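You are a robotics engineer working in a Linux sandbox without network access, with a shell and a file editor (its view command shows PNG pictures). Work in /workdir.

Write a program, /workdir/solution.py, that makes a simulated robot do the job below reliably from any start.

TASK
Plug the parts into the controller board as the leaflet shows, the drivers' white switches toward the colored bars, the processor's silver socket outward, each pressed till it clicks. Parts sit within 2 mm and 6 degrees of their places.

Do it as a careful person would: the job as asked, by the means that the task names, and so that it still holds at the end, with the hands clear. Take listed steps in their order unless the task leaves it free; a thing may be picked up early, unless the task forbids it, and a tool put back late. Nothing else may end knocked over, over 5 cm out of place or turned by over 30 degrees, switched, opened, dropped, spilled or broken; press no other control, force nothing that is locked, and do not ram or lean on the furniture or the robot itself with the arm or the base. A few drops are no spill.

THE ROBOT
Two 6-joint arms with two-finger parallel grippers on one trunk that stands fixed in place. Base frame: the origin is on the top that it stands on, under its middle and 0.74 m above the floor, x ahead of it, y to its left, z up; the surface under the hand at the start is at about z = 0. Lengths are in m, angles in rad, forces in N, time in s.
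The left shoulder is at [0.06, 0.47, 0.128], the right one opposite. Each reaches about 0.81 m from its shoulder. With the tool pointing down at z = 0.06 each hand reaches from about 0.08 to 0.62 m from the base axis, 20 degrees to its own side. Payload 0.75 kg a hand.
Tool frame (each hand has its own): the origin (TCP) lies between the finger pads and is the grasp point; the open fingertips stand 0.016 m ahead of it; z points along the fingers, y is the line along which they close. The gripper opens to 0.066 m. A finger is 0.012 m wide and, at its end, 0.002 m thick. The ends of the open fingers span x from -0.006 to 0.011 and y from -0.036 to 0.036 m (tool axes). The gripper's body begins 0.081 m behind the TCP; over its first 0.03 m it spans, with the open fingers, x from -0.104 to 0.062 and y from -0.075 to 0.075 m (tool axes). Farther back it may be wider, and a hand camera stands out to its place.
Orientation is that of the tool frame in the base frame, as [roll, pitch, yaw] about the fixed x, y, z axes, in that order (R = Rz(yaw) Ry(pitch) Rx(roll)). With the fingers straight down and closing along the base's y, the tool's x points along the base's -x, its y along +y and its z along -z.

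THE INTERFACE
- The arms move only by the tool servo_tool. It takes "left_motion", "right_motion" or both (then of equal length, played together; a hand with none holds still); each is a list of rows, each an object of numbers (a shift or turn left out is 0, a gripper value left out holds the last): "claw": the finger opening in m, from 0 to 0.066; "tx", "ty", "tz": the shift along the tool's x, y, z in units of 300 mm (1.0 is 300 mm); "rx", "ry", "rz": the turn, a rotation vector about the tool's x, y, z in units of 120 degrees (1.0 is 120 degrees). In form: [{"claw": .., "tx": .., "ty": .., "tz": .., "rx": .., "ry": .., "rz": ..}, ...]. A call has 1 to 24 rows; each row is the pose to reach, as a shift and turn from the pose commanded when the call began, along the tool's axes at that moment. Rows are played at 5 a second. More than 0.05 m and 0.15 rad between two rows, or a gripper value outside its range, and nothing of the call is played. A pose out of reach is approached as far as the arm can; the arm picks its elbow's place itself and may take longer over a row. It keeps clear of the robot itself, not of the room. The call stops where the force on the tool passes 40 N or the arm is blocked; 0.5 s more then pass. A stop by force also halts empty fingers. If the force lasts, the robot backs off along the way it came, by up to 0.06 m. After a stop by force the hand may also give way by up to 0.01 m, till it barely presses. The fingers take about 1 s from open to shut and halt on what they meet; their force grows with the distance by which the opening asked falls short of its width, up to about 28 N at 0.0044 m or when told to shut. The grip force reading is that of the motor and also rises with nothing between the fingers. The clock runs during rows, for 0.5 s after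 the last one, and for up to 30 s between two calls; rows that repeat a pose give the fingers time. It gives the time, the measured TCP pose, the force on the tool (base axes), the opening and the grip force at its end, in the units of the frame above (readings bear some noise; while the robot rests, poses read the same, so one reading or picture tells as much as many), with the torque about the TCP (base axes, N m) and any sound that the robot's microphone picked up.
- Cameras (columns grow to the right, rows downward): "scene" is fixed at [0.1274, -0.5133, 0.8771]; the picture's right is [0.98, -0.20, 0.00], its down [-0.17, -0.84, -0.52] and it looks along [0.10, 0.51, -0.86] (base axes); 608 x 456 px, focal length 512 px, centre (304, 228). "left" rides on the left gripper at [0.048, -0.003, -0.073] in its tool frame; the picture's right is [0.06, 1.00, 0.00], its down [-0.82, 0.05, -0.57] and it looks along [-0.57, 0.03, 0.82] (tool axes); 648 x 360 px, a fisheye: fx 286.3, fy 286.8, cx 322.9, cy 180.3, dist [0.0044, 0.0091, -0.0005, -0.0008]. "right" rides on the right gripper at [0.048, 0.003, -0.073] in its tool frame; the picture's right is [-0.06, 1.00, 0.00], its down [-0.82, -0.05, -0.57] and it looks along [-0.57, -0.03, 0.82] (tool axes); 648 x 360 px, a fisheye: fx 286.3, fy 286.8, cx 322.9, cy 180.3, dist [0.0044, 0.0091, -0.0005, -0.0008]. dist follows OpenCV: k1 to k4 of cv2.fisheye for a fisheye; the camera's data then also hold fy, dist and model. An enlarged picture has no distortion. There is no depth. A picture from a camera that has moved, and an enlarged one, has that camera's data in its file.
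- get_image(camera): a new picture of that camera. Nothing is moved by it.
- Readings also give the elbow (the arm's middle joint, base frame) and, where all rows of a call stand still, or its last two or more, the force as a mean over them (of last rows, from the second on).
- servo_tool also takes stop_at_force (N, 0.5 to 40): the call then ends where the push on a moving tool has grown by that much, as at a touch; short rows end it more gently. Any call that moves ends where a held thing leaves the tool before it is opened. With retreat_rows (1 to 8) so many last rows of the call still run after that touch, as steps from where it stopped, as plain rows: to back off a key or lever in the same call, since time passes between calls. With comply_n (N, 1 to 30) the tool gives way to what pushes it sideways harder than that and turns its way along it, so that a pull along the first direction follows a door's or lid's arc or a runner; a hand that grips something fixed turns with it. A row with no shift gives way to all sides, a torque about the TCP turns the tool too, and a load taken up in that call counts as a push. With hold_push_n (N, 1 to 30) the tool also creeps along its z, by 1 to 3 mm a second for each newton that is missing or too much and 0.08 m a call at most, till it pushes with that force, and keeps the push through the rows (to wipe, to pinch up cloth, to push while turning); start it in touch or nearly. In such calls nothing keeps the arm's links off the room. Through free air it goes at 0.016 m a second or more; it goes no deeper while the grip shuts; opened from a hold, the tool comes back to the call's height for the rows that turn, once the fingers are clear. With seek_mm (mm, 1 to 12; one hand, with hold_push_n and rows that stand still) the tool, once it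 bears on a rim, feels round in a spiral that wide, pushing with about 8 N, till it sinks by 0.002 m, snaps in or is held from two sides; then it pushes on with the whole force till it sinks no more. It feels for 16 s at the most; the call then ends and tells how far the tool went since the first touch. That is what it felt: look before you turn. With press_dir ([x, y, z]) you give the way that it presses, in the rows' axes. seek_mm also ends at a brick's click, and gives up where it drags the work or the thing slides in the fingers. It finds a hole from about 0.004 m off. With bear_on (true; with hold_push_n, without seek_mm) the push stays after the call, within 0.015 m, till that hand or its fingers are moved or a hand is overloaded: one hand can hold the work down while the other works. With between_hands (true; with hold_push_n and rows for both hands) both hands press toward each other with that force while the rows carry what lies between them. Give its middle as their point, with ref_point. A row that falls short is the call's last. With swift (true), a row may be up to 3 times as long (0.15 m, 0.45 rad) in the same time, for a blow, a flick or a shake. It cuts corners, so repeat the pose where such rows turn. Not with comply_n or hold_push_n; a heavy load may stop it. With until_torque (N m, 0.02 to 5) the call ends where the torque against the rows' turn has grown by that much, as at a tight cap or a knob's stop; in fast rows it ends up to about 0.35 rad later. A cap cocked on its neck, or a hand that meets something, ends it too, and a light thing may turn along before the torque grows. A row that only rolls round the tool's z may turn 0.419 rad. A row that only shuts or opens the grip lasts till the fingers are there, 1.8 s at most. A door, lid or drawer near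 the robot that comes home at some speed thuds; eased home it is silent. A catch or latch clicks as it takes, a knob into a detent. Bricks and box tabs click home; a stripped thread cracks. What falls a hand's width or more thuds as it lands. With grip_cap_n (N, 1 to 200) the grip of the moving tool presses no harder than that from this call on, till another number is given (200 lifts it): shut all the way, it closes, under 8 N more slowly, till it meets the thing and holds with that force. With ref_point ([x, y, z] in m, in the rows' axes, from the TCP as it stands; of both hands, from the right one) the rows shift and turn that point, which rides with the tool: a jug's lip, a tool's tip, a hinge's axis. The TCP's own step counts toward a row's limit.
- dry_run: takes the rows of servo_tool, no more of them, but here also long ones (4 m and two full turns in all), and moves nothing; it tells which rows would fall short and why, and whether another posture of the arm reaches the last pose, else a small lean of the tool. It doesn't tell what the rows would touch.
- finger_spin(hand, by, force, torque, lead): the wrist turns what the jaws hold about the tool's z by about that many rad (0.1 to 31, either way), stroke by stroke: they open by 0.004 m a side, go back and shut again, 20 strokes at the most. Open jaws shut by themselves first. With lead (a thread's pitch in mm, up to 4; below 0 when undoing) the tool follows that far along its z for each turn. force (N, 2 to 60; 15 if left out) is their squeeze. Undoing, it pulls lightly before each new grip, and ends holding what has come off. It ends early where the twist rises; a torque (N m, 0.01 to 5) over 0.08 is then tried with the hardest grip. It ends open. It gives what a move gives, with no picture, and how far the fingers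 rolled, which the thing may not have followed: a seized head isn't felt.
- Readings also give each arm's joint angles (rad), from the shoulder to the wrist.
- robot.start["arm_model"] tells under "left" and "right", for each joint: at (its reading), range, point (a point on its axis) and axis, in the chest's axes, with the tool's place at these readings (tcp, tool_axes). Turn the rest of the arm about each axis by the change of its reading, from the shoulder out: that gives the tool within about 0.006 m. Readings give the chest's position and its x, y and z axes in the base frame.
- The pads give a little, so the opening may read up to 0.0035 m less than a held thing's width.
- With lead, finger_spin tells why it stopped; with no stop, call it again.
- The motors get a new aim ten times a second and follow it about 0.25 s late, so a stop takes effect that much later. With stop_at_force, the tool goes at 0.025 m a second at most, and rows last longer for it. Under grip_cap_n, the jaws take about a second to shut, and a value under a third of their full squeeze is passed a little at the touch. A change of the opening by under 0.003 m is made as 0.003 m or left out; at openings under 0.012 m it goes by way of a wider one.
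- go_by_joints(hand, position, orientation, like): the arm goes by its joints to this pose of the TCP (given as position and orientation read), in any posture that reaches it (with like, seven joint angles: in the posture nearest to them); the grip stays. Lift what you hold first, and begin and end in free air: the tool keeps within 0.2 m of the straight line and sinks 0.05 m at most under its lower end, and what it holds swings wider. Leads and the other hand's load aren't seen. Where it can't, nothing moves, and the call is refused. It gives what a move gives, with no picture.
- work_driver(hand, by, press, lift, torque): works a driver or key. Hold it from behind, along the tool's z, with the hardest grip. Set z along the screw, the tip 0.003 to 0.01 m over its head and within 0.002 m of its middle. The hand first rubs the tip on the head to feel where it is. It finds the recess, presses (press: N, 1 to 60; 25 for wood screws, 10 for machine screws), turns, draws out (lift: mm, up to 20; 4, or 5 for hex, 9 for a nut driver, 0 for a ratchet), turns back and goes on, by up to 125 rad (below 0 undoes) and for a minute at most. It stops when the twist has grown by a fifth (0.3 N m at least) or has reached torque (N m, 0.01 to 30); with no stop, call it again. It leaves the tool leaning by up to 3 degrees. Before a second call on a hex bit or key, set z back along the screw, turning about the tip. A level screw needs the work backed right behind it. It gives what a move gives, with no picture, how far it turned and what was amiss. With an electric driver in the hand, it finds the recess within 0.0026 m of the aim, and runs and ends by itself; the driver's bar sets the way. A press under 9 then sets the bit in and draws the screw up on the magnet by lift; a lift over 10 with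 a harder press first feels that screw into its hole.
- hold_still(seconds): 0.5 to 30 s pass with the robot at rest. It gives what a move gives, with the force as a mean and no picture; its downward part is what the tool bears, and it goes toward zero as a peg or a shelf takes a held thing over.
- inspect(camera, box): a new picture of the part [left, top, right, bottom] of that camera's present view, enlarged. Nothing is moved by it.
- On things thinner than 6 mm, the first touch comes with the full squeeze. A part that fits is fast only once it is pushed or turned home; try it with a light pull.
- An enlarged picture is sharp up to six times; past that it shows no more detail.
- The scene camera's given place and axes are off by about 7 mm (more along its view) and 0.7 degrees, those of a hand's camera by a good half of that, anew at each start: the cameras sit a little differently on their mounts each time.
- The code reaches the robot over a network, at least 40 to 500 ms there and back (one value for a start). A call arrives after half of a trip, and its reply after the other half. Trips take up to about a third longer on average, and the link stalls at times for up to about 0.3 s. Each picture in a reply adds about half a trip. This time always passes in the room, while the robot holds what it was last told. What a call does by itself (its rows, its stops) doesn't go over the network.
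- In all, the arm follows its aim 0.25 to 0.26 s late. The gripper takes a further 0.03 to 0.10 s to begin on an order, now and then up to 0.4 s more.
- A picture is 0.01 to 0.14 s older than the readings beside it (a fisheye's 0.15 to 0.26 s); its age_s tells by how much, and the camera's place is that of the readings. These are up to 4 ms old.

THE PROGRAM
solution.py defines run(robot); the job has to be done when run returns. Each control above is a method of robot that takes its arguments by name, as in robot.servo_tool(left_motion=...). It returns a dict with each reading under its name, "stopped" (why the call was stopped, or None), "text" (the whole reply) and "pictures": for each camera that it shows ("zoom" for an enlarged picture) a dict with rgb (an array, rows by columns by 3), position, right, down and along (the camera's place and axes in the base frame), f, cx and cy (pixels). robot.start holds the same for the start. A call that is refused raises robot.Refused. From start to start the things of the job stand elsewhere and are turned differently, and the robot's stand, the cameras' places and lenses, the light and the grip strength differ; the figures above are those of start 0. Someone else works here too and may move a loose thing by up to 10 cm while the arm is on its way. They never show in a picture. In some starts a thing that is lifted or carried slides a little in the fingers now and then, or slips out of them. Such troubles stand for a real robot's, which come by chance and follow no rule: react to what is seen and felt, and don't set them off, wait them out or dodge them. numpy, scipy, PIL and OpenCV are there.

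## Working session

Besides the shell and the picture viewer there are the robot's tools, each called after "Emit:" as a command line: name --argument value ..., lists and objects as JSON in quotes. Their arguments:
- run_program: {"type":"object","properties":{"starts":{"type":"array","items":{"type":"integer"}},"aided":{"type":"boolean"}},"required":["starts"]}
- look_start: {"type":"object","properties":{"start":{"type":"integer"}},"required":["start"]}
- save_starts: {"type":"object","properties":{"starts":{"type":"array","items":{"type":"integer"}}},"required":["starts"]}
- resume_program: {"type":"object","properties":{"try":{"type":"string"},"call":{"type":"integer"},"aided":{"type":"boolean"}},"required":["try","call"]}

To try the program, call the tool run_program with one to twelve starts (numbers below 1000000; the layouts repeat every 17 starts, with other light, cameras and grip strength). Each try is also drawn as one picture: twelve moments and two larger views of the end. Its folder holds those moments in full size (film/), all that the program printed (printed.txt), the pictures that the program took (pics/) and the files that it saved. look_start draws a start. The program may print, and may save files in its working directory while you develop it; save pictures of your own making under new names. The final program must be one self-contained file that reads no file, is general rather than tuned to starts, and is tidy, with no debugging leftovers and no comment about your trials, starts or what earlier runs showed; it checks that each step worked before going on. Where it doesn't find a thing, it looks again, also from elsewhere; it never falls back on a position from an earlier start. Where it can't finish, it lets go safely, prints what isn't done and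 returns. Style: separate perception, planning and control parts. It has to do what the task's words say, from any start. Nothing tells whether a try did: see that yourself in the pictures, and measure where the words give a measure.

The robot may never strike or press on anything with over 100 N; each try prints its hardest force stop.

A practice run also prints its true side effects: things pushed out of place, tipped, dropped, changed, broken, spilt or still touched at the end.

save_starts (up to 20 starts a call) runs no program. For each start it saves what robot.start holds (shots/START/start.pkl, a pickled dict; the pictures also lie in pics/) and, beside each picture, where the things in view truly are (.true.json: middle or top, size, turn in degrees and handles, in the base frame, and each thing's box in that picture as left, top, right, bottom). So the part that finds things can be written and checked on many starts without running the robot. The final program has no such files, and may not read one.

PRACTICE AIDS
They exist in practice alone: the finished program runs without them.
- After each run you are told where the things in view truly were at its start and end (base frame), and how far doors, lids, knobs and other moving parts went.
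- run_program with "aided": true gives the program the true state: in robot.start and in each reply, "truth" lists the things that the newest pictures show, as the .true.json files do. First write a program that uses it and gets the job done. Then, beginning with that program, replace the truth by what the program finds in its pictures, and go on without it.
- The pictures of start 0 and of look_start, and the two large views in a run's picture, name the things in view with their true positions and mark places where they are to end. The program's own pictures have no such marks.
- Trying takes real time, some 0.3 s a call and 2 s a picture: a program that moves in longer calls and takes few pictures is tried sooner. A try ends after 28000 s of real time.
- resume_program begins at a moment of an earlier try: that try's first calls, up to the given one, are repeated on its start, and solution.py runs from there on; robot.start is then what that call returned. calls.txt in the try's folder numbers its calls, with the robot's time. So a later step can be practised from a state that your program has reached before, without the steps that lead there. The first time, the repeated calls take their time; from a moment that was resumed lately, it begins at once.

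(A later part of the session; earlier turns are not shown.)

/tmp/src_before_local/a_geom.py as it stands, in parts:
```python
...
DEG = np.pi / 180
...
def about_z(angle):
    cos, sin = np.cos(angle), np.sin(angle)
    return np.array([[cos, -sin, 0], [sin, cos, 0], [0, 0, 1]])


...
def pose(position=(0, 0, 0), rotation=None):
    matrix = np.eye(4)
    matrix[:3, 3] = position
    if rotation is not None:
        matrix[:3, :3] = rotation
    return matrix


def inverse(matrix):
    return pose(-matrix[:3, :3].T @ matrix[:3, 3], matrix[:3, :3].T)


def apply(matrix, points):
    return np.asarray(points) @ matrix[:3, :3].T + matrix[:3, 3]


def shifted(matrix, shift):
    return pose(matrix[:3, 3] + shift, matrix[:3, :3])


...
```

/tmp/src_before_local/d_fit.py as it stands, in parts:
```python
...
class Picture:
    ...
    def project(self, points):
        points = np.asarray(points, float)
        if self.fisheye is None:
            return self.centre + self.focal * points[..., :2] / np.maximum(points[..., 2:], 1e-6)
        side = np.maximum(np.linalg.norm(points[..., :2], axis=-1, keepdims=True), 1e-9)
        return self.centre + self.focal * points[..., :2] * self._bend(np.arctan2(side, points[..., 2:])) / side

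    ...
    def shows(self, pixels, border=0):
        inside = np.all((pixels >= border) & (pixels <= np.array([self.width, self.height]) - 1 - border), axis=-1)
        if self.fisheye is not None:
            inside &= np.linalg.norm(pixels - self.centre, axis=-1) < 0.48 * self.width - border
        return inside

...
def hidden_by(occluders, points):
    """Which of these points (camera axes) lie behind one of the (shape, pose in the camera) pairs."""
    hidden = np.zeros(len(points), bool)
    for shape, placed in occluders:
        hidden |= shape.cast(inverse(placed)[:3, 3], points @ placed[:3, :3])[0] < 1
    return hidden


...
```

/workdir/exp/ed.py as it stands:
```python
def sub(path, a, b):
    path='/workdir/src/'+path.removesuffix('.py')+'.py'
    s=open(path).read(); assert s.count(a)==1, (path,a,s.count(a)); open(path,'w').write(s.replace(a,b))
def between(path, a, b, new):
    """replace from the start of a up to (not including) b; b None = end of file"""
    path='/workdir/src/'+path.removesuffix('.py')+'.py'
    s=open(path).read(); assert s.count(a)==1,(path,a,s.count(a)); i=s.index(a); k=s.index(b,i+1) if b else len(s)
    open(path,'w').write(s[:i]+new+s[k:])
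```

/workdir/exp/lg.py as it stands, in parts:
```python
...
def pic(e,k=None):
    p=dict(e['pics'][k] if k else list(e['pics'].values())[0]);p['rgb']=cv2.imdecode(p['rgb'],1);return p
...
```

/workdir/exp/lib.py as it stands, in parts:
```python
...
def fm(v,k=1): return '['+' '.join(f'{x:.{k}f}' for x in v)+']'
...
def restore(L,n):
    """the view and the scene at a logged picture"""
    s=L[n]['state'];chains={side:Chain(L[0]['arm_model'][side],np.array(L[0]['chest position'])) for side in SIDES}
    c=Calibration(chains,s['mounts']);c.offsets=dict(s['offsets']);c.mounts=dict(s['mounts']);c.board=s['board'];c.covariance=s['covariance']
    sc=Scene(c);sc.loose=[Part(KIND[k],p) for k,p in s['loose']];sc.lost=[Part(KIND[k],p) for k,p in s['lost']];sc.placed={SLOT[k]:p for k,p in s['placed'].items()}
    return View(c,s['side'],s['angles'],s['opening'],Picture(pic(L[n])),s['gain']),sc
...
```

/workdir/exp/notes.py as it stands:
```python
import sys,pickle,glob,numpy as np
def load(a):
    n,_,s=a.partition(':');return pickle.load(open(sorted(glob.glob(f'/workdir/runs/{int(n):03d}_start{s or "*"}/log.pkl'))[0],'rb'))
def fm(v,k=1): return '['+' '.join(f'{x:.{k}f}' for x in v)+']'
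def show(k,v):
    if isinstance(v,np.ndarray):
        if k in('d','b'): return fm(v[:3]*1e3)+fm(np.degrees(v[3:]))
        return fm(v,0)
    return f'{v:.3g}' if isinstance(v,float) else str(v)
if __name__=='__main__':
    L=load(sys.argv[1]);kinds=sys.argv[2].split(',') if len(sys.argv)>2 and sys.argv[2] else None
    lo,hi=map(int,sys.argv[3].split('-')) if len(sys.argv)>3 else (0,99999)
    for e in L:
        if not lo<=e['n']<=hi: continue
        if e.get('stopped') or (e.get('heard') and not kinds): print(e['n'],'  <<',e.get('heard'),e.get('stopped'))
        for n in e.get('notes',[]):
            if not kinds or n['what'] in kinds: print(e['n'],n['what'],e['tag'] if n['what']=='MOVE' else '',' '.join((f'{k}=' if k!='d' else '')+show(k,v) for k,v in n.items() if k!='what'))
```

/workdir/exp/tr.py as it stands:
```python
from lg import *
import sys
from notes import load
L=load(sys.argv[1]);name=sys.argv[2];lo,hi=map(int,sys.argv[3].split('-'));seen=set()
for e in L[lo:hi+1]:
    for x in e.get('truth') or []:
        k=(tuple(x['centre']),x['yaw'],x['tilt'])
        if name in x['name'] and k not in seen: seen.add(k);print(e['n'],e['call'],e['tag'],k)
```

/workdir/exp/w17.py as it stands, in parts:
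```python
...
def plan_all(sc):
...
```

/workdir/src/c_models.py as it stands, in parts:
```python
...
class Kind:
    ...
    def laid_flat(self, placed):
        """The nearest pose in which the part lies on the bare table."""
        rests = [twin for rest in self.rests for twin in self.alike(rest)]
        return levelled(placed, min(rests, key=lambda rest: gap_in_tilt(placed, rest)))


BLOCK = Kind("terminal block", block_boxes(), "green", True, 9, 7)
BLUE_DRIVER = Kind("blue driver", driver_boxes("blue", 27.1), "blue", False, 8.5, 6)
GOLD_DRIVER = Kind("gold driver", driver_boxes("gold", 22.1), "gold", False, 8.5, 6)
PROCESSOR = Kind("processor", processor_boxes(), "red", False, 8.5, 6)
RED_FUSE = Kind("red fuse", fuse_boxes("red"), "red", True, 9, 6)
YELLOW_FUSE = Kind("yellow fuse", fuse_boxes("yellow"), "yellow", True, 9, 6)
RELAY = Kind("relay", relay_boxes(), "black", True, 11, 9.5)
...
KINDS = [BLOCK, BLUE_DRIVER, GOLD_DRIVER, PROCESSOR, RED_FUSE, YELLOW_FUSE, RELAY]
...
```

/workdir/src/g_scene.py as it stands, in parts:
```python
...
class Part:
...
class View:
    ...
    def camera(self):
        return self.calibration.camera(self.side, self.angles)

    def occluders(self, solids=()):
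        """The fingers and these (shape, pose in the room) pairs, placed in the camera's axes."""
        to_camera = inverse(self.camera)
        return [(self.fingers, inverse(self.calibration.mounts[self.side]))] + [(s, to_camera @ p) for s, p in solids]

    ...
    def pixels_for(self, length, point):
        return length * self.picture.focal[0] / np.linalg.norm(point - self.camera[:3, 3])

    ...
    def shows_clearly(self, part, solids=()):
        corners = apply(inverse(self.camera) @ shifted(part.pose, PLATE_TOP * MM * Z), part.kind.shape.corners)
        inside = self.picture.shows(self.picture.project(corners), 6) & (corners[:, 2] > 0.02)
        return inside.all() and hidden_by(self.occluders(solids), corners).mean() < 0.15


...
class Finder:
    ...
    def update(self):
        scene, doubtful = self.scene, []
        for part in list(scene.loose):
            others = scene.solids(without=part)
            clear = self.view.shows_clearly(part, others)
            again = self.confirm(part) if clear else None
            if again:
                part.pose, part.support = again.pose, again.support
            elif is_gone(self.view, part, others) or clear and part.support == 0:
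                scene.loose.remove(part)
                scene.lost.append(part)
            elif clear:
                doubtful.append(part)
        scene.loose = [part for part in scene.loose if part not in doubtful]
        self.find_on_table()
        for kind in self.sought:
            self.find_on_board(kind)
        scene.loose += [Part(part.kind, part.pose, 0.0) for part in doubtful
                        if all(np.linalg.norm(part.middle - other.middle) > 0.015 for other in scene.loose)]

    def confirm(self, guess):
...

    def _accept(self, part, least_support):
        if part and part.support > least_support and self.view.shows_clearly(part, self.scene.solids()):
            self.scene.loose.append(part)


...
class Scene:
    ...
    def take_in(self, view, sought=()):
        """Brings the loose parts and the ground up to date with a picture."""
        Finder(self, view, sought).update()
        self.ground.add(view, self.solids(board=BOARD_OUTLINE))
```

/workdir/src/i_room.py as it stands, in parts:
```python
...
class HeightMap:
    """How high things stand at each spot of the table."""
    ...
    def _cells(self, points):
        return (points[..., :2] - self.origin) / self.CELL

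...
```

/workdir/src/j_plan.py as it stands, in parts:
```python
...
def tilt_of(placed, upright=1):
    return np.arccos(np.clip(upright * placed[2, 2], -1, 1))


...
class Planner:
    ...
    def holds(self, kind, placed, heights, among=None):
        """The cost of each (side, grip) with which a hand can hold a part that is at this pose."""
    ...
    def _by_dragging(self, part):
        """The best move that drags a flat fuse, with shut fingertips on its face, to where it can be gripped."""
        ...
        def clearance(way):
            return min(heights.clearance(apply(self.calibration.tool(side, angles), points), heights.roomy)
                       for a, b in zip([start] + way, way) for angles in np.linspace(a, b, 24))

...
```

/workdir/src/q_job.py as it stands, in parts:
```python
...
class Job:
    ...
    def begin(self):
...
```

View /workdir/tmp/a.png

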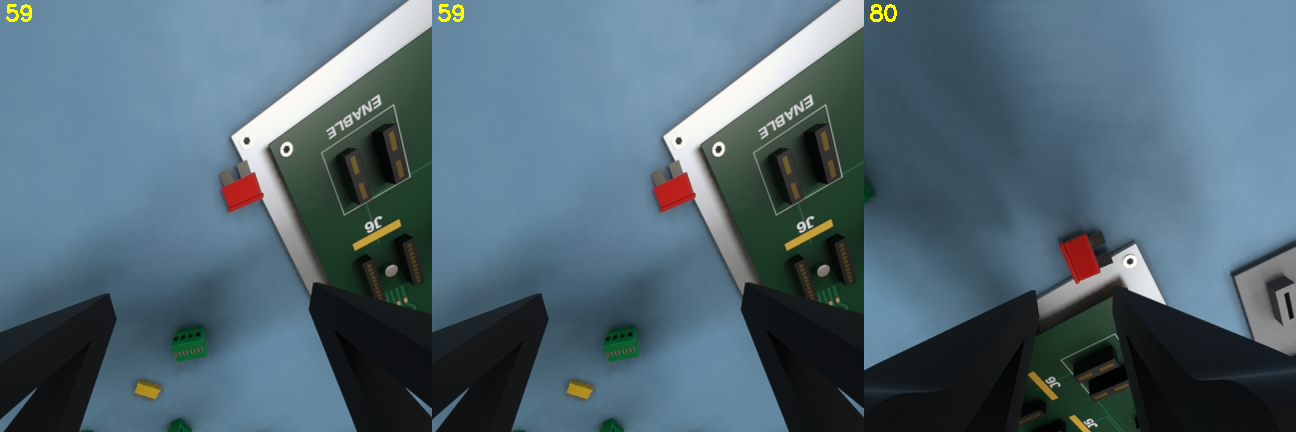

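Emit:
run_program --starts '[234,218,215,251]' --aided true

```text
start 234: the program ran to its end; ended at 357 s after 127 calls; force stops 0; side effects: none; picture: runs/024_start234/film.png
truly, at the start (base frame, m): blue stepper driver middle [0.258, 0.329, 0.014], turned 55.0 degrees; green terminal block middle [0.523, 0.065, 0.011], turned 140.0 degrees; blue stepper driver middle [0.236, 0.153, 0.014], turned -81.0 degrees; green terminal block middle [0.475, -0.269, 0.011], turned -3.0 degrees; blue stepper driver middle [0.358, 0.287, 0.014], turned -102.0 degrees; green terminal block middle [0.163, 0.005, 0.011], turned 35.0 degrees; gold stepper driver middle [0.057, 0.153, 0.011], turned -78.0 degrees; green terminal block middle [0.511, -0.013, 0.011], turned -43.0 degrees; gold stepper driver middle [0.104, 0.043, 0.011], turned 132.0 degrees; green terminal block middle [0.537, -0.193, 0.011], turned 62.0 degrees; gold stepper driver middle [0.458, 0.313, 0.011], turned -155.0 degrees; green terminal block middle [0.486, -0.122, 0.011], turned -1.0 degrees; red processor module middle [0.157, 0.102, 0.012], turned 175.0 degrees; black relay middle [0.266, -0.216, 0.018], turned 63.0 degrees; red fuse middle [0.298, 0.113, 0.005], turned 93.0 degrees; yellow fuse middle [0.476, 0.101, 0.006], turned 119.0 degrees
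truly, at the end (base frame, m): blue stepper driver middle [0.258, 0.329, 0.014], turned 55.0 degrees; green terminal block middle [0.523, 0.065, 0.011], turned 140.0 degrees; blue stepper driver middle [0.236, 0.153, 0.014], turned -81.0 degrees; green terminal block middle [0.475, -0.269, 0.011], turned -3.0 degrees; blue stepper driver middle [0.358, 0.287, 0.014], turned -102.0 degrees; green terminal block middle [0.163, 0.005, 0.011], turned 35.0 degrees; gold stepper driver middle [0.057, 0.153, 0.011], turned -78.0 degrees; green terminal block middle [0.511, -0.013, 0.011], turned -43.0 degrees; gold stepper driver middle [0.104, 0.043, 0.011], turned 132.0 degrees; green terminal block middle [0.537, -0.193, 0.011], turned 62.0 degrees; gold stepper driver middle [0.458, 0.313, 0.011], turned -155.0 degrees; green terminal block middle [0.486, -0.122, 0.011], turned -1.0 degrees; red processor module middle [0.157, 0.102, 0.012], turned 175.0 degrees; black relay middle [0.266, -0.216, 0.018], turned 63.0 degrees; red fuse middle [0.285, 0.112, 0.01], turned 92.0 degrees; yellow fuse middle [0.491, 0.114, 0.002], turned 115.0 degrees
41 red fuse left from [296. 109.   5.] goal [274. 109.   2.] now [array([284., 108.,   9.])]
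68 yellow fuse left from [476.  95.   5.] goal [495. 106.   2.] now [array([483.,  93.,   3.])]
91 red fuse left from [284. 108.   9.] goal [265. 119.   9.] now [array([284., 108.,   9.])]
94 yellow fuse left from [483.  93.   3.] goal [494. 112.   2.] now [array([490., 107.,   2.])]
118 red fuse left from [284. 108.   9.] goal [265. 119.   9.] now [array([284., 108.,  10.])]

start 218: the program crashed; ended at 77 s after 40 calls; force stops 0; side effects: none; picture: runs/024_start218/film.png
truly, at the start (base frame, m): blue stepper driver middle [0.471, 0.045, 0.014], turned -107.0 degrees; green terminal block middle [0.373, -0.321, 0.011], turned -33.0 degrees; blue stepper driver middle [0.493, 0.313, 0.014], turned 130.0 degrees; green terminal block middle [0.327, -0.17, 0.011], turned -108.0 degrees; blue stepper driver middle [0.324, 0.289, 0.014], turned -57.0 degrees; green terminal block middle [0.506, -0.218, 0.011], turned -54.0 degrees; gold stepper driver middle [0.22, 0.174, 0.011], turned 6.0 degrees; green terminal block middle [0.128, 0.059, 0.011], turned 161.0 degrees; gold stepper driver middle [0.086, 0.194, 0.011], turned -75.0 degrees; green terminal block middle [0.463, -0.184, 0.011], turned -23.0 degrees; gold stepper driver middle [0.309, 0.37, 0.011], turned -163.0 degrees; green terminal block middle [0.406, -0.236, 0.011], turned 0.0 degrees; red processor module middle [0.405, 0.31, 0.012], turned -49.0 degrees; black relay middle [0.084, 0.072, 0.018], turned 0.0 degrees; red fuse middle [0.263, -0.094, 0.004], turned 80.0 degrees; yellow fuse middle [0.354, -0.234, 0.002], turned -147.0 degrees
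truly, at the end (base frame, m): blue stepper driver middle [0.471, 0.045, 0.014], turned -107.0 degrees; green terminal block middle [0.373, -0.321, 0.011], turned -33.0 degrees; blue stepper driver middle [0.493, 0.313, 0.014], turned 130.0 degrees; green terminal block middle [0.327, -0.17, 0.011], turned -108.0 degrees; blue stepper driver middle [0.324, 0.289, 0.014], turned -57.0 degrees; green terminal block middle [0.506, -0.218, 0.011], turned -54.0 degrees; gold stepper driver middle [0.22, 0.174, 0.011], turned 6.0 degrees; green terminal block middle [0.128, 0.059, 0.011], turned 161.0 degrees; gold stepper driver middle [0.086, 0.194, 0.011], turned -75.0 degrees; green terminal block middle [0.463, -0.184, 0.011], turned -23.0 degrees; gold stepper driver middle [0.309, 0.37, 0.011], turned -163.0 degrees; green terminal block middle [0.406, -0.236, 0.011], turned 0.0 degrees; red processor module middle [0.405, 0.31, 0.012], turned -49.0 degrees; black relay middle [0.084, 0.072, 0.018], turned 0.0 degrees; red fuse middle [0.263, -0.094, 0.004], turned 80.0 degrees; yellow fuse middle [0.354, -0.234, 0.002], turned -147.0 degrees
no drag red fuse
Traceback (most recent call last):
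  File "solution.py", line 2421, in run
    print(n,kind.name,m.side,'from',(before*1e3).round(),'goal',(apply(m.goal,kind.shape.middle)*1e3).round(),'now',[(p.middle*1e3).round() for p in job.scene.loose if p.kind is kind])
          ^
UnboundLocalError: cannot access local variable 'n' where it is not associated with a value

start 215: the program ran to its end; ended at 270 s after 111 calls; force stops 0; side effects: none; picture: runs/024_start215/film.png
truly, at the start (base frame, m): blue stepper driver middle [0.357, 0.334, 0.014], turned -102.0 degrees; green terminal block middle [0.143, 0.166, 0.011], turned -131.0 degrees; blue stepper driver middle [0.518, 0.343, 0.014], turned 66.0 degrees; green terminal block middle [0.184, -0.13, 0.011], turned -157.0 degrees; blue stepper driver middle [0.455, 0.196, 0.014], turned -73.0 degrees; green terminal block middle [0.268, -0.191, 0.011], turned -133.0 degrees; gold stepper driver middle [0.481, 0.123, 0.011], turned -138.0 degrees; green terminal block middle [0.415, -0.187, 0.011], turned -2.0 degrees; gold stepper driver middle [0.095, 0.133, 0.011], turned 116.0 degrees; green terminal block middle [0.467, -0.154, 0.011], turned -172.0 degrees; gold stepper driver middle [0.166, 0.31, 0.011], turned -66.0 degrees; green terminal block middle [0.212, -0.278, 0.011], turned -1.0 degrees; red processor module middle [0.291, 0.287, 0.012], turned 69.0 degrees; black relay middle [0.192, 0.078, 0.018], turned -142.0 degrees; red fuse middle [0.431, 0.123, 0.005], turned 17.0 degrees; yellow fuse middle [0.095, -0.043, 0.002], turned 79.0 degrees
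truly, at the end (base frame, m): blue stepper driver middle [0.357, 0.334, 0.014], turned -102.0 degrees; green terminal block middle [0.143, 0.166, 0.011], turned -131.0 degrees; blue stepper driver middle [0.518, 0.343, 0.014], turned 66.0 degrees; green terminal block middle [0.184, -0.13, 0.011], turned -157.0 degrees; blue stepper driver middle [0.455, 0.196, 0.014], turned -73.0 degrees; green terminal block middle [0.268, -0.191, 0.011], turned -133.0 degrees; gold stepper driver middle [0.481, 0.123, 0.011], turned -138.0 degrees; green terminal block middle [0.415, -0.187, 0.011], turned -2.0 degrees; gold stepper driver middle [0.095, 0.133, 0.011], turned 116.0 degrees; green terminal block middle [0.467, -0.154, 0.011], turned -172.0 degrees; gold stepper driver middle [0.166, 0.31, 0.011], turned -66.0 degrees; green terminal block middle [0.212, -0.278, 0.011], turned -1.0 degrees; red processor module middle [0.291, 0.287, 0.012], turned 69.0 degrees; black relay middle [0.192, 0.078, 0.018], turned -142.0 degrees; red fuse middle [0.449, 0.154, 0.002], turned 12.0 degrees; yellow fuse middle [0.114, -0.042, 0.002], turned 79.0 degrees
41 red fuse left from [430. 126.   4.] goal [446. 154.   2.] now [array([432., 127.,   4.])]
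64 yellow fuse right from [ 94. -43.   2.] goal [116. -43.   2.] now [array([113., -42.,   2.])]
88 red fuse left from [432. 127.   4.] goal [448. 155.   2.] now [array([446., 156.,   2.])]

start 251: the program ran to its end; ended at 232 s after 104 calls; force stops 0; side effects: none; picture: runs/024_start251/film.png
truly, at the start (base frame, m): blue stepper driver middle [0.258, 0.329, 0.014], turned 55.0 degrees; green terminal block middle [0.523, 0.065, 0.011], turned 140.0 degrees; blue stepper driver middle [0.236, 0.153, 0.014], turned -81.0 degrees; green terminal block middle [0.475, -0.269, 0.011], turned -3.0 degrees; blue stepper driver middle [0.358, 0.287, 0.014], turned -102.0 degrees; green terminal block middle [0.163, 0.005, 0.011], turned 35.0 degrees; gold stepper driver middle [0.057, 0.153, 0.011], turned -78.0 degrees; green terminal block middle [0.511, -0.013, 0.011], turned -43.0 degrees; gold stepper driver middle [0.104, 0.043, 0.011], turned 132.0 degrees; green terminal block middle [0.537, -0.193, 0.011], turned 62.0 degrees; gold stepper driver middle [0.458, 0.313, 0.011], turned -155.0 degrees; green terminal block middle [0.486, -0.122, 0.011], turned -1.0 degrees; red processor module middle [0.157, 0.102, 0.012], turned 175.0 degrees; black relay middle [0.266, -0.216, 0.018], turned 63.0 degrees; red fuse middle [0.298, 0.113, 0.005], turned 93.0 degrees; yellow fuse middle [0.476, 0.101, 0.006], turned 119.0 degrees
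truly, at the end (base frame, m): blue stepper driver middle [0.258, 0.329, 0.014], turned 55.0 degrees; green terminal block middle [0.523, 0.065, 0.011], turned 140.0 degrees; blue stepper driver middle [0.236, 0.153, 0.014], turned -81.0 degrees; green terminal block middle [0.475, -0.269, 0.011], turned -3.0 degrees; blue stepper driver middle [0.358, 0.287, 0.014], turned -102.0 degrees; green terminal block middle [0.163, 0.005, 0.011], turned 35.0 degrees; gold stepper driver middle [0.057, 0.153, 0.011], turned -78.0 degrees; green terminal block middle [0.511, -0.013, 0.011], turned -43.0 degrees; gold stepper driver middle [0.104, 0.043, 0.011], turned 132.0 degrees; gold stepper driver middle [0.458, 0.313, 0.011], turned -155.0 degrees; green terminal block middle [0.486, -0.122, 0.011], turned -1.0 degrees; red processor module middle [0.157, 0.102, 0.012], turned 175.0 degrees; black relay middle [0.266, -0.216, 0.018], turned 63.0 degrees; red fuse middle [0.298, 0.113, 0.005], turned 93.0 degrees; yellow fuse middle [0.493, 0.126, 0.002], turned 115.0 degrees; controller leaflet middle [0.665, 0.039, 0.133], turned -90.0 degrees
no red fuse
41 yellow fuse left from [476.  95.   5.] goal [495. 106.   2.] now [array([481.,  95.,   5.])]
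no red fuse
63 yellow fuse left from [481.  95.   5.] goal [492. 114.   2.] now [array([487., 108.,   3.])]
no red fuse
84 yellow fuse left from [487. 108.   3.] goal [498. 127.   2.] now [array([491., 120.,   2.])]
```

```bash
cd /workdir/exp && cat > /tmp/y.py <<'EOF'
from lib import *
from notes import load
def surveyed(run):
    L=load(run);later=[e['n'] for e in L if 'state' in e and e['n']<=40][-1];_,sc=restore(L,later);sc.loose=[];sc.placed={};sc.lost=[];V=[]
    for e in L[:41]:
        if 'state' in e:
            v,_=restore(L,e['n']);v.calibration=sc.calibration
            if v.camera[2,3]>0.28: sc.take_in(v);V.append(v)
    return L,sc,V
L,sc,V=surveyed('24:218');p=[p for p in sc.loose if p.kind is RED_FUSE][0];print(fm(p.middle*1e3),p.support,np.degrees(tilt_of(p.pose)),p.pose[2,:3])
H=HeightMap(sc,p);c=H._cells(p.middle).astype(int);w=H.heights[c[1]-50:c[1]+50,c[0]-50:c[0]+50]
im=cv2.resize(cv2.applyColorMap(np.uint8(np.clip(w/0.04,0,1)*255),cv2.COLORMAP_JET)[...,::-1],(300,300),interpolation=cv2.INTER_NEAREST);ims=[im]
P=Planner(sc);print(len(P.holds(p.kind,p.pose,H)),P._by_dragging(p))
L,sc,V=surveyed('24:251');pt=np.array([0.297,0.109,0.005])
for v in V:
    q=apply(inverse(v.camera),pt);u=v.picture.project(q)
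    if v.picture.shows(u,10) and not hidden_by(v.occluders(),q[None])[0]:
        s=int(v.pixels_for(0.09,pt));ims.append(cv2.resize(cv2.getRectSubPix(v.picture.rgb,(s,s),tuple(map(float,u))),(300,300),interpolation=cv2.INTER_CUBIC))
show(ims,4,1)
EOF
rm -f ../tmp/a.png; PYTHONPATH=.:$PYTHONPATH python /tmp/y.py; python tr.py 24:234 "red fuse" 41-70
```

```text
[261.9 -95.0 4.5] 0.867048701045533 90.50247840863241 [ 0.1989  0.98   -0.0088]
54 Move(cost=np.float64(2.517139757978777), part=Part(kind=<lib.Kind object at 0x7ff67fd86d70>, pose=array([[ 0.1842, -0.0286,  0.9825,  0.2525],
       [ 0.9625, -0.197 , -0.1862, -0.0933],
       [ 0.1989,  0.98  , -0.0088,  0.0046],
       [ 0.    ,  0.    ,  0.    ,  1.    ]]), support=0.867048701045533), side='right', grip=Grip(tool=array([[-0.9349,  0.2939, -0.1989,  0.0065],
       [ 0.1871, -0.0682, -0.98  ,  0.0173],
       [-0.3016, -0.9534,  0.0088,  0.0139],
       [ 0.    ,  0.    ,  0.    ,  1.    ]]), width=0.0, cost=np.float64(0.0), central=False), goal=array([[ 0.1842, -0.0286,  0.9825,  0.2635],
       [ 0.9829,  0.0054, -0.1841, -0.1123],
       [ 0.    ,  0.9996,  0.0291,  0.0021],
       [ 0.    ,  0.    ,  0.    ,  1.    ]]), slot=None)
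41 servo_tool None ((0.298, 0.113, 0.005), 93.0, 90)
48 servo_tool None ((0.299, 0.113, 0.006), 93.0, 93)
49 servo_tool None ((0.299, 0.113, 0.005), 93.0, 92)
50 servo_tool None ((0.3, 0.112, 0.006), 93.0, 93)
51 servo_tool None ((0.299, 0.112, 0.006), 93.0, 94)
52 servo_tool None ((0.298, 0.112, 0.006), 93.0, 96)
53 servo_tool None ((0.297, 0.112, 0.007), 93.0, 109)
54 servo_tool None ((0.296, 0.112, 0.007), 93.0, 115)
55 servo_tool None ((0.295, 0.112, 0.007), 92.0, 121)
56 servo_tool None ((0.29, 0.112, 0.01), 92.0, 153)
57 servo_tool None ((0.286, 0.112, 0.01), 92.0, 178)
58 servo_tool None ((0.285, 0.112, 0.01), 92.0, 180)
```

View /workdir/tmp/a.png

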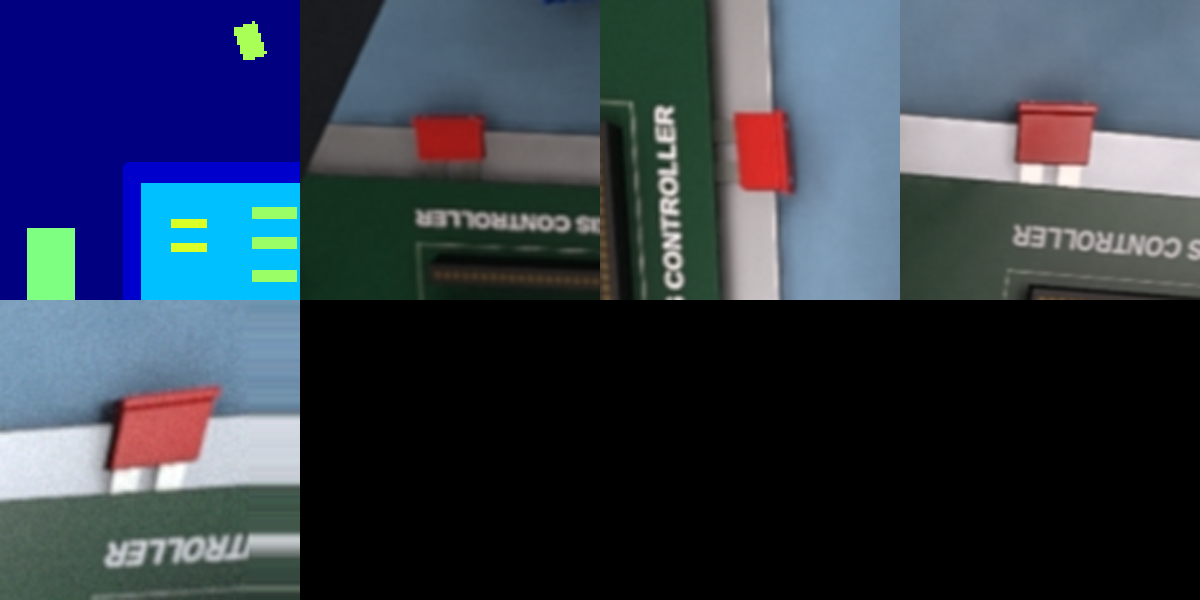

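```bash
cd /workdir/exp && sed -n 22,62p ../src/b_shape.py; cat > /tmp/y.py <<'EOF'
from w17 import *
L,sc=surveyed('21:218');p=[p for p in sc.loose if p.kind is RED_FUSE][0];print(fm(p.middle*1e3),p.support,np.degrees(tilt_of(p.pose)),p.pose[2,:3],fm(apply(inverse(sc.board),p.middle)*1e3))
H=HeightMap(sc,p);c=H._cells(p.middle).astype(int);w=H.heights[c[1]-14:c[1]+14:2,c[0]-14:c[0]+14:2];print(np.int32(w*1e3))
P=Planner(sc);print(len(P.holds(p.kind,p.pose,H)),P._by_dragging(p) is not None)
EOF
PYTHONPATH=.:$PYTHONPATH python /tmp/y.py
```

```text
def row(count, pitch):
    return (np.arange(count) - (count - 1) / 2) * pitch


class Shape:
    """Boxes along the axes of one frame, with points sampled on their edges."""

    def __init__(self, boxes, spacing=0.8):
        self.boxes = boxes
        self.low = np.array([b[0] for b in boxes], float) * MM
        self.high = np.array([b[1] for b in boxes], float) * MM
        self.names = np.array([b[2] for b in boxes] + [""])       # the last one stands for no box
        self.colour = np.array([COLOURS[b[2]] for b in boxes], float)
        self.bevel = np.array([b[3] for b in boxes]) * MM
        self.disc = np.array([b[4] for b in boxes])
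        self.solid = (self.high - self.low).min(axis=1) > 0
        self.corners = np.array([c for i in np.flatnonzero(self.solid)
                                 for c in itertools.product(*zip(self.low[i], self.high[i]))])
        self.bounds = np.array([self.corners.min(axis=0) - MM, self.corners.max(axis=0) + MM])
        self.middle = self.bounds.mean(axis=0)
        self.radius = np.linalg.norm(self.corners - self.middle, axis=1).max()
        volumes = np.prod(self.high - self.low, axis=1)
        self.mass_centre = volumes @ (self.low + self.high) / 2 / volumes.sum()
        samples = [(i, *edge) for i in range(len(boxes)) for edge in self._edges(i, spacing * MM)]
        self.owner = np.concatenate([np.full(len(share), i) for i, share, _ in samples])
        self.share = np.concatenate([share for _, share, _ in samples])
        self.tangent = np.concatenate([np.broadcast_to(tangent, share.shape) for _, share, tangent in samples])
        self.points = self.low[self.owner] + self.share * (self.high - self.low)[self.owner]

    def _edges(self, index, spacing):
        """Each edge's samples as shares of the box's size, with the edge's direction."""
        size = self.high[index] - self.low[index]
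        if self.disc[index]:
            angle = np.linspace(0, 2 * np.pi, max(16, int(np.pi * size[0] / spacing)), endpoint=False)
            cos, sin, one = np.cos(angle), np.sin(angle), np.ones_like(angle)
            yield np.c_[(1 + cos) / 2, (1 + sin) / 2, one], np.c_[-sin, cos, 0 * one]
            return
        for axis in np.flatnonzero(size > 0.9 * MM):
            stride = spacing * max(1.0, size[axis] / (40 * spacing))
            count = max(1, int(round(size[axis] / stride)) - 1)
            others = [k for k in range(3) if k != axis]
[261.2 -94.8 2.4] 0.8522304018189476 88.3316625517067 [-0.      0.9996  0.0291] [153.8 -72.6 2.4]
[[ 0  0  0  0  0  0  0  0  0  0  0  0  0  0]
 [ 0  0  0  0  0  0  0  0  0  0  0  0  0  0]
 [ 0  0  0  0  0  0  0  0  0  0  0  0  0  0]
 [ 0  0  0  0  0  0  0  0  0  0  0  0  0  0]
 [ 0  0  0  0  0  0  0  0  0  0  0  0  0  0]
 [ 0  0  0  0  0  0  0  0  0  0  0  0  0  0]
 [ 0  0  0  0  0  0  0  0  0  0  0  0  0  0]
 [ 0  0  0  0  0  0  0  0  0  0  0  0  0  0]
 [ 0  0  0  0  0  0  0  0  0  0  0  0  0  0]
 [ 0  0  3  3  3  3  3  3  3  3  3  3  3  3]
 [ 0  0  3  3  3  3  3  3  3  3  3  3  3  3]
 [ 0  0  3  3  3  3  3  3  3  3  3  3  3  3]
 [ 0  0  3  3  3 12 12 12 12 12 12 12 12 12]
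 [ 0  0  3  3  3 12 12 12 12 12 12 12 12 12]]
0 True
```

```bash
cd /workdir/exp && cat replay.py
```

```text
# replays a logged run through solution.py (same call sequence) and rewrites its log with state snapshots
import sys,pickle,glob,cv2,os
path=glob.glob(f'/workdir/runs/{sys.argv[1]}/log.pkl')[0];L=pickle.load(open(path,'rb'))
def reply(e):
    r={k:v for k,v in e.items() if k not in('pics','call','kw','n','tag','notes','state','load')}
    r['pictures']={k:dict(p,rgb=cv2.imdecode(p['rgb'],1)) for k,p in e['pics'].items()};return r
class Robot:
    Refused=KeyboardInterrupt
    def __init__(s): s.n=0;s.start=reply(L[0])
    def __getattr__(s,name):
        def f(**kw):
            s.n+=1;assert L[s.n]['call']==name,(s.n,name,L[s.n]['call']);return reply(L[s.n])
        return f
G={'__name__':'sol'};import types;m=types.ModuleType('sol');sys.modules['sol']=m
exec(open('/workdir/solution.py').read(),m.__dict__)
try: m.Job(Robot()).do()
finally:
    print(len(m.LOG),len(L))
    if len(m.LOG)==len(L): pickle.dump(m.LOG,open(path,'wb'))
```

```bash
cd /workdir/exp && cat >> lib.py <<'EOF'
def begun(L):
    """a Job after replaying the logged survey through the present code"""
    class Robot:
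        Refused=KeyboardInterrupt
        def reply(s,e):
            r={k:v for k,v in e.items() if k not in('pics','call','kw','n','tag','notes','state','load')}
            r['pictures']={k:pic(e,k) for k in e['pics']};return r
        def __init__(s): s.n=0;s.start=s.reply(L[0])
        def __getattr__(s,name):
            def f(**kw):
                s.n+=1;assert L[s.n]['call']==name,(s.n,name,L[s.n]['call']);return s.reply(L[s.n])
            return f
    job=Job(Robot());job.begin();return job
EOF
cat > /tmp/x.py <<'EOF'
from ed import *
sub('b_shape','''        self.mass_centre = volumes @ (self.low + self.high) / 2 / volumes.sum()
''','''        self.mass_centre = volumes @ (self.low + self.high) / 2 / volumes.sum()
        self.bulk = np.repeat(volumes[self.solid], 8) / volumes.sum() / 8      # the share that each corner stands for
''')
sub('g_scene','''hidden_by(self.occluders(solids), corners).mean() < 0.15''','''hidden_by(self.occluders(solids), corners) @ part.kind.shape.bulk < 0.2''')
EOF
PYTHONPATH=.:$PYTHONPATH python /tmp/x.py; cat > /tmp/y.py <<'EOF'
from lib import *
from notes import load
for run in ('24:218','24:251'):
    job=begun(load(run));sc=job.scene;P=job.planner;print(len(sc.loose))
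    for p in [p for p in sc.loose if p.kind is RED_FUSE]:
        print(fm(p.middle*1e3),p.support,np.degrees(tilt_of(p.pose)),p.pose[2,:3],fm(apply(inverse(sc.board),p.middle)*1e3))
        H=HeightMap(sc,p);c=H._cells(p.middle).astype(int);w=H.heights[c[1]-14:c[1]+14:2,c[0]-14:c[0]+14:2]
        print(len(P.holds(p.kind,p.pose,H)),P._by_dragging(p) is not None)
        if '218' in run: print(np.int32(w*1e3))
EOF
PYTHONPATH=.:$PYTHONPATH python /tmp/y.py
```

```text
16
[261.4 -94.9 4.0] 0.8700608757779674 89.99999999769713 [0.1457 0.9893 0.    ] [153.9 -72.4 4.0]
50 True
[[ 0  0  0  0  0  0  0  0  0  0  0  0  0  0]
 [ 0  0  0  0  0  0  0  0  0  0  0  0  0  0]
 [ 0  0  0  0  0  0  0  0  0  0  0  0  0  0]
 [ 0  0  0  0  0  0  0  0  0  0  0  0  0  0]
 [ 0  0  0  0  0  0  0  0  0  0  0  0  0  0]
 [ 0  0  0  0  0  0  0  0  0  0  0  0  0  0]
 [ 0  0  0  0  0  0  0  0  0  0  0  0  0  0]
 [ 0  0  0  0  0  0  0  0  0  0  0  0  0  0]
 [ 0  0  0  0  0  0  0  0  0  0  0  0  0  0]
 [ 0  0  3  3  3  3  3  3  3  3  3  3  3  3]
 [ 0  0  3  3  3  3  3  3  3  3  3  3  3  3]
 [ 0  0  3  3  3  3  3  3  3  3  3  3  3  3]
 [ 0  0  3  3  3  3 12 12 12 12 12 12 12 12]
 [ 0  0  3  3  3  3 12 12 12 12 12 12 12 12]]
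16
[296.7 109.9 5.3] 0.9365573671410095 89.99999999999999 [-0.  1.  0.] [-53.5 -87.1 5.3]
37 True
```

```bash
cd /workdir/exp && cat > /tmp/y.py <<'EOF'
from lib import *
from notes import load
for k in KINDS: k.shape.bulk=np.full(len(k.shape.corners),0.2/0.15/len(k.shape.corners))
job=begun(load('24:218'));sc=job.scene;P=job.planner;print(len(sc.loose))
for p in [p for p in sc.loose if p.kind is RED_FUSE]:
    print(fm(p.middle*1e3),p.support,np.degrees(tilt_of(p.pose)),p.pose[2,:3],fm(apply(inverse(sc.board),p.middle)*1e3))
    H=HeightMap(sc,p);print(len(P.holds(p.kind,p.pose,H)),P._by_dragging(p) is not None)
    g=p.kind.laid_flat(p.pose);print(apply(g,p.kind.shape.corners)[:,2].min(),g[2])
    for d in (0.022,0.032): print([round(1e3*H.clearance(apply(shifted(g,d*about_z(a*DEG)@X),p.kind.shape.corners),H.snug)) for a in range(0,360,30)])
EOF
PYTHONPATH=.:$PYTHONPATH python /tmp/y.py; grep -n -A12 "^def levelled" ../src/a_geom.py; python - <<'EOF'
import sys;sys.path.insert(0,'/workdir/exp')
from lib import *
for r in RED_FUSE.rests: print(r[2].round(4))
EOF
```

```text
17
[261.5 -94.9 4.2] 0.8896313192886753 90.62050234602509 [ 0.16    0.9871 -0.0108] [153.9 -72.3 4.2]
30 False
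3.0589731764953457e-06 [0.     0.9996 0.0291 0.0021]
[-7, -13, -13, -13, -13, -13, -6, -5, -9, -9, -9, -7]
[-3, -13, -13, -13, -13, -3, -3, 0, 0, 0, 0, 0]
[261.5 -94.8 4.5] 0.8551339348218759 91.0372803575415 [ 0.19    0.9816 -0.0181] [153.8 -72.3 4.5]
34 True
3.0589731764953457e-06 [0.     0.9996 0.0291 0.0021]
[-6, -13, -13, -13, -13, -13, -6, -4, -8, -8, -8, -6]
[-3, -13, -13, -13, -13, -3, -3, 0, 0, 0, 0, 0]
102:def levelled(seen, rest):
103-    """The pose `rest` slid and turned on the table so as to lie nearest to `seen`."""
104-    relative = seen[:3, :3] @ rest[:3, :3].T
105-    yaw = np.arctan2(relative[1, 0] - relative[0, 1], relative[0, 0] + relative[1, 1])
106-    return pose((seen[0, 3], seen[1, 3], rest[2, 3]), turn(Z, yaw) @ rest[:3, :3])
[0.     0.9996 0.0291 0.0021]
[-0.      0.     -1.      0.0191]
[0.9986 0.     0.0533 0.0086]
```

```bash
cd /workdir/exp && cat > /tmp/x.py <<'EOF'
from ed import *
sub('g_scene','''        scene.loose += [Part(part.kind, part.pose, 0.0) for part in doubtful
                        if all(np.linalg.norm(part.middle - other.middle) > 0.015 for other in scene.loose)]
''','''        scene.loose += [Part(part.kind, part.pose, 0.0) for part in doubtful if self._is_new(part)]
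''')
sub('g_scene','''    def _accept(self, part, least_support):
        if part and part.support > least_support and self.view''','''    def _is_new(self, part):
        return all(np.linalg.norm(part.middle - other.middle) > 0.014 for other in self.scene.loose)

    def _accept(self, part, least_support):
        if part and part.support > least_support and self._is_new(part) and self.view''')
EOF
PYTHONPATH=.:$PYTHONPATH python /tmp/x.py; cat > w19.py <<'EOF'
# replays surveys through the present code and compares the parts with the truth; plans the whole job
from w17 import *
NAMES={'green terminal block':BLOCK,'blue stepper driver':BLUE_DRIVER,'gold stepper driver':GOLD_DRIVER,'red processor module':PROCESSOR,'red fuse':RED_FUSE,'yellow fuse':YELLOW_FUSE,'black relay':RELAY}
for run in sys.argv[1:]:
    L=load(run)
    try: job=begun(L)
    except AssertionError as e: print(run,'diverges',e);continue
    sc=job.scene;T={tuple(x['centre']):x for e in L[:41] for x in e.get('truth') or [] if x['name'] in NAMES};T=list(T.values())
    d=lambda p,x:np.linalg.norm((np.array(x['centre'])-p.middle)[:2]) if NAMES[x['name']] is p.kind else 1
    print(run,int(run.split(':')[1])%17,len(sc.loose),'missed',[(x['name'][:9],x['centre']) for x in T if min(d(p,x) for p in sc.loose)>0.02],'ghosts',[(p.kind.name,fm(p.middle*1e3,0),round(p.support,2)) for p in sc.loose if min(d(p,x) for x in T)>0.02],'weak',[(p.kind.name,round(p.support,2)) for p in sc.loose if p.support<0.65],plan_all(sc),flush=True)
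EOF
(python w19.py 22:222 22:226 22:228 22:232 22:233 22:234 22:235 22:236 > ../tmp/b1.txt 2>&1 & python w19.py 23:234 23:218 23:215 23:219 24:218 24:215 24:251 > ../tmp/b2.txt 2>&1; wait); cat ../tmp/b1.txt ../tmp/b2.txt
```

```text
22:222 1 16 missed [] ghosts [] weak [('terminal block', 0.58)]  r0 r0 l1 r1 r1 r3 | l0 l1 l1 | r1 Tl4 r0 Tl4 r0 | l0 | r11 Tr14 r11 | r0 |
22:226 5 15 missed [('blue step', [0.521, 0.031, 0.014])] ghosts [] weak [('terminal block', 0.61), ('terminal block', 0.6), ('blue driver', 0.63)]  r0 r0 r0 r1 r1 r3 | r1 l1 NONE(J2;) | r1 Tl4 r0 r4 | l0 | r11 Tr14 r11 | r0 |
22:228 7 16 missed [] ghosts [] weak []  r0 l1 r1 r1 r3 Tr5 l0 | l0 l0 l0 | l1 l1 l1 | l0 | Tl14 l11 Tl16 l11 | r0 |
22:232 11 16 missed [] ghosts [] weak [('blue driver', 0.58), ('gold driver', 0.59)]  r0 l0 r0 r1 r1 r3 | l0 l0 l0 | l1 l1 Tl4 r0 | l0 | r11 Tl18 l11 | r1 |
22:233 12 15 missed [('red proce', [0.528, 0.203, 0.012])] ghosts [] weak []  r1 r1 r3 Tr4 l0 Tr4 l0 Tr6 l1 | l0 l0 l0 | l0 l1 l3 | NONE(the processor's socket;) | r11 l11 | r0 |
22:234 13 16 missed [] ghosts [] weak [('gold driver', 0.63)]  l0 r1 r1 l2 r3 Tr6 l1 | l0 l0 l0 | l1 l1 r1 | l0 | l11 Tl17 l11 | r0 |
22:235 14 16 missed [] ghosts [] weak [('blue driver', 0.59)]  l0 r0 r1 r1 r3 r5 | l0 l0 l1 | l0 l1 l1 | l0 | r11 Tr16 r11 | l1 |
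22:236 15 16 missed [] ghosts [] weak [('processor', 0.64)]  l0 l1 r1 r1 r1 l1 | l0 l0 l1 | l0 l1 l3 | l0 | l11 Tl17 l10 | r0 |
23:234 13 16 missed [] ghosts [] weak [('gold driver', 0.64)]  l0 r1 r1 l2 r3 Tr6 l1 | l0 l0 l0 | l1 l1 r1 | l0 | l11 Tl16 l11 | r0 |
23:218 14 16 missed [] ghosts [] weak []  l0 r0 r1 r1 r3 Tr4 l0 | l0 l0 l1 | l0 l1 l1 | l0 | r11 Tr15 r11 | l1 |
23:215 11 16 missed [] ghosts [] weak []  l0 r0 r0 r1 r1 r3 | l0 l0 l0 | l1 l1 Tl4 r0 | l0 | r11 Tl18 l11 | r1 |
23:219 15 16 missed [] ghosts [] weak [('processor', 0.58)]  l0 l0 r1 r1 r1 l1 | l0 l0 l1 | l0 l1 l3 | l0 | l11 Tl18 l10 | r0 |
24:218 14 16 missed [] ghosts [] weak []  l0 r0 r1 r1 r3 r5 | l0 l0 l1 | l0 l1 l1 | l0 | r11 Tr16 r11 | l1 |
24:215 11 16 missed [] ghosts [] weak [('blue driver', 0.63), ('gold driver', 0.6)]  l0 r0 r0 r1 r1 r3 | l0 l0 l0 | l1 l1 Tl4 r0 | l0 | r11 Tl18 l11 | r1 |
24:251 13 16 missed [] ghosts [] weak [('gold driver', 0.63), ('terminal block', 0.59), ('terminal block', 0.59), ('terminal block', 0.62)]  l0 r1 r1 l2 r3 Tr6 l1 | l0 l0 l0 | l1 l1 r1 | l0 | l11 Tl17 l11 | r0 |
```

```bash
cd /workdir; cat mk.sh; ls; ls src exp; wc -l src/*
```

```text
#!/bin/bash
# mk.sh exp/eN.py : experiment build ; mk.sh : final build (lines marked DEV are left out)
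cd /workdir
if [ -z "$1" ]; then cat src/*.py | grep -v '# DEV$' > solution.py; else cat src/*.py exp/rec.py "$@" > solution.py; fi
python -m py_compile solution.py && wc -l solution.py
__pycache__
exp
mk.sh
mont.py
old
pics
runs
shots
solution.py
src
start0
tmp
exp:
base.py
cb.py
cp.py
d1.py
d2.py
d3.py
d4.py
d5.py
d6.py
d7.py
d8.py
drag.py
drop.py
e1.py
e10.py
e11.py
e2.py
e3.py
e4.py
e5.py
e6.py
e7.py
e8.py
e9.py
ed.py
fg.py
fg2.py
fg3.py
fr.py
gc.py
hf.py
hf2.py
hf3.py
ik1.py
ins.py
jt.py
ke.py
kin.py
lab.py
lg.py
lib.py
main.py
notes.py
pl.py
pm.py
pp.py
r1.py
rec.py
replay.py
sv.py
sv2.py
t7.py
tc.py
tk.py
tq.py
tr.py
v1.py
v2.py
v3.py
v4.py
v5.py
v6.py
v7.py
v8.py
v9.py
w1.py
w10.py
w11.py
w12.py
w13.py
w14.py
w15.py
w16.py
w17.py
w18.py
w19.py
w2.py
w3.py
w4.py
w5.py
w6.py
w7.py
w8.py
w9.py

src:
a_geom.py
b_shape.py
c_models.py
d_fit.py
e_match.py
f_calib.py
g_scene.py
h_chain.py
i_room.py
j_plan.py
m_arm.py
n_eyes.py
o_hands.py
p_plug.py
q_job.py
   106 src/a_geom.py
   136 src/b_shape.py
   173 src/c_models.py
   169 src/d_fit.py
   111 src/e_match.py
   118 src/f_calib.py
   316 src/g_scene.py
    48 src/h_chain.py
   161 src/i_room.py
   263 src/j_plan.py
   175 src/m_arm.py
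   130 src/n_eyes.py
    50 src/o_hands.py
   123 src/p_plug.py
   289 src/q_job.py
  2368 total
```

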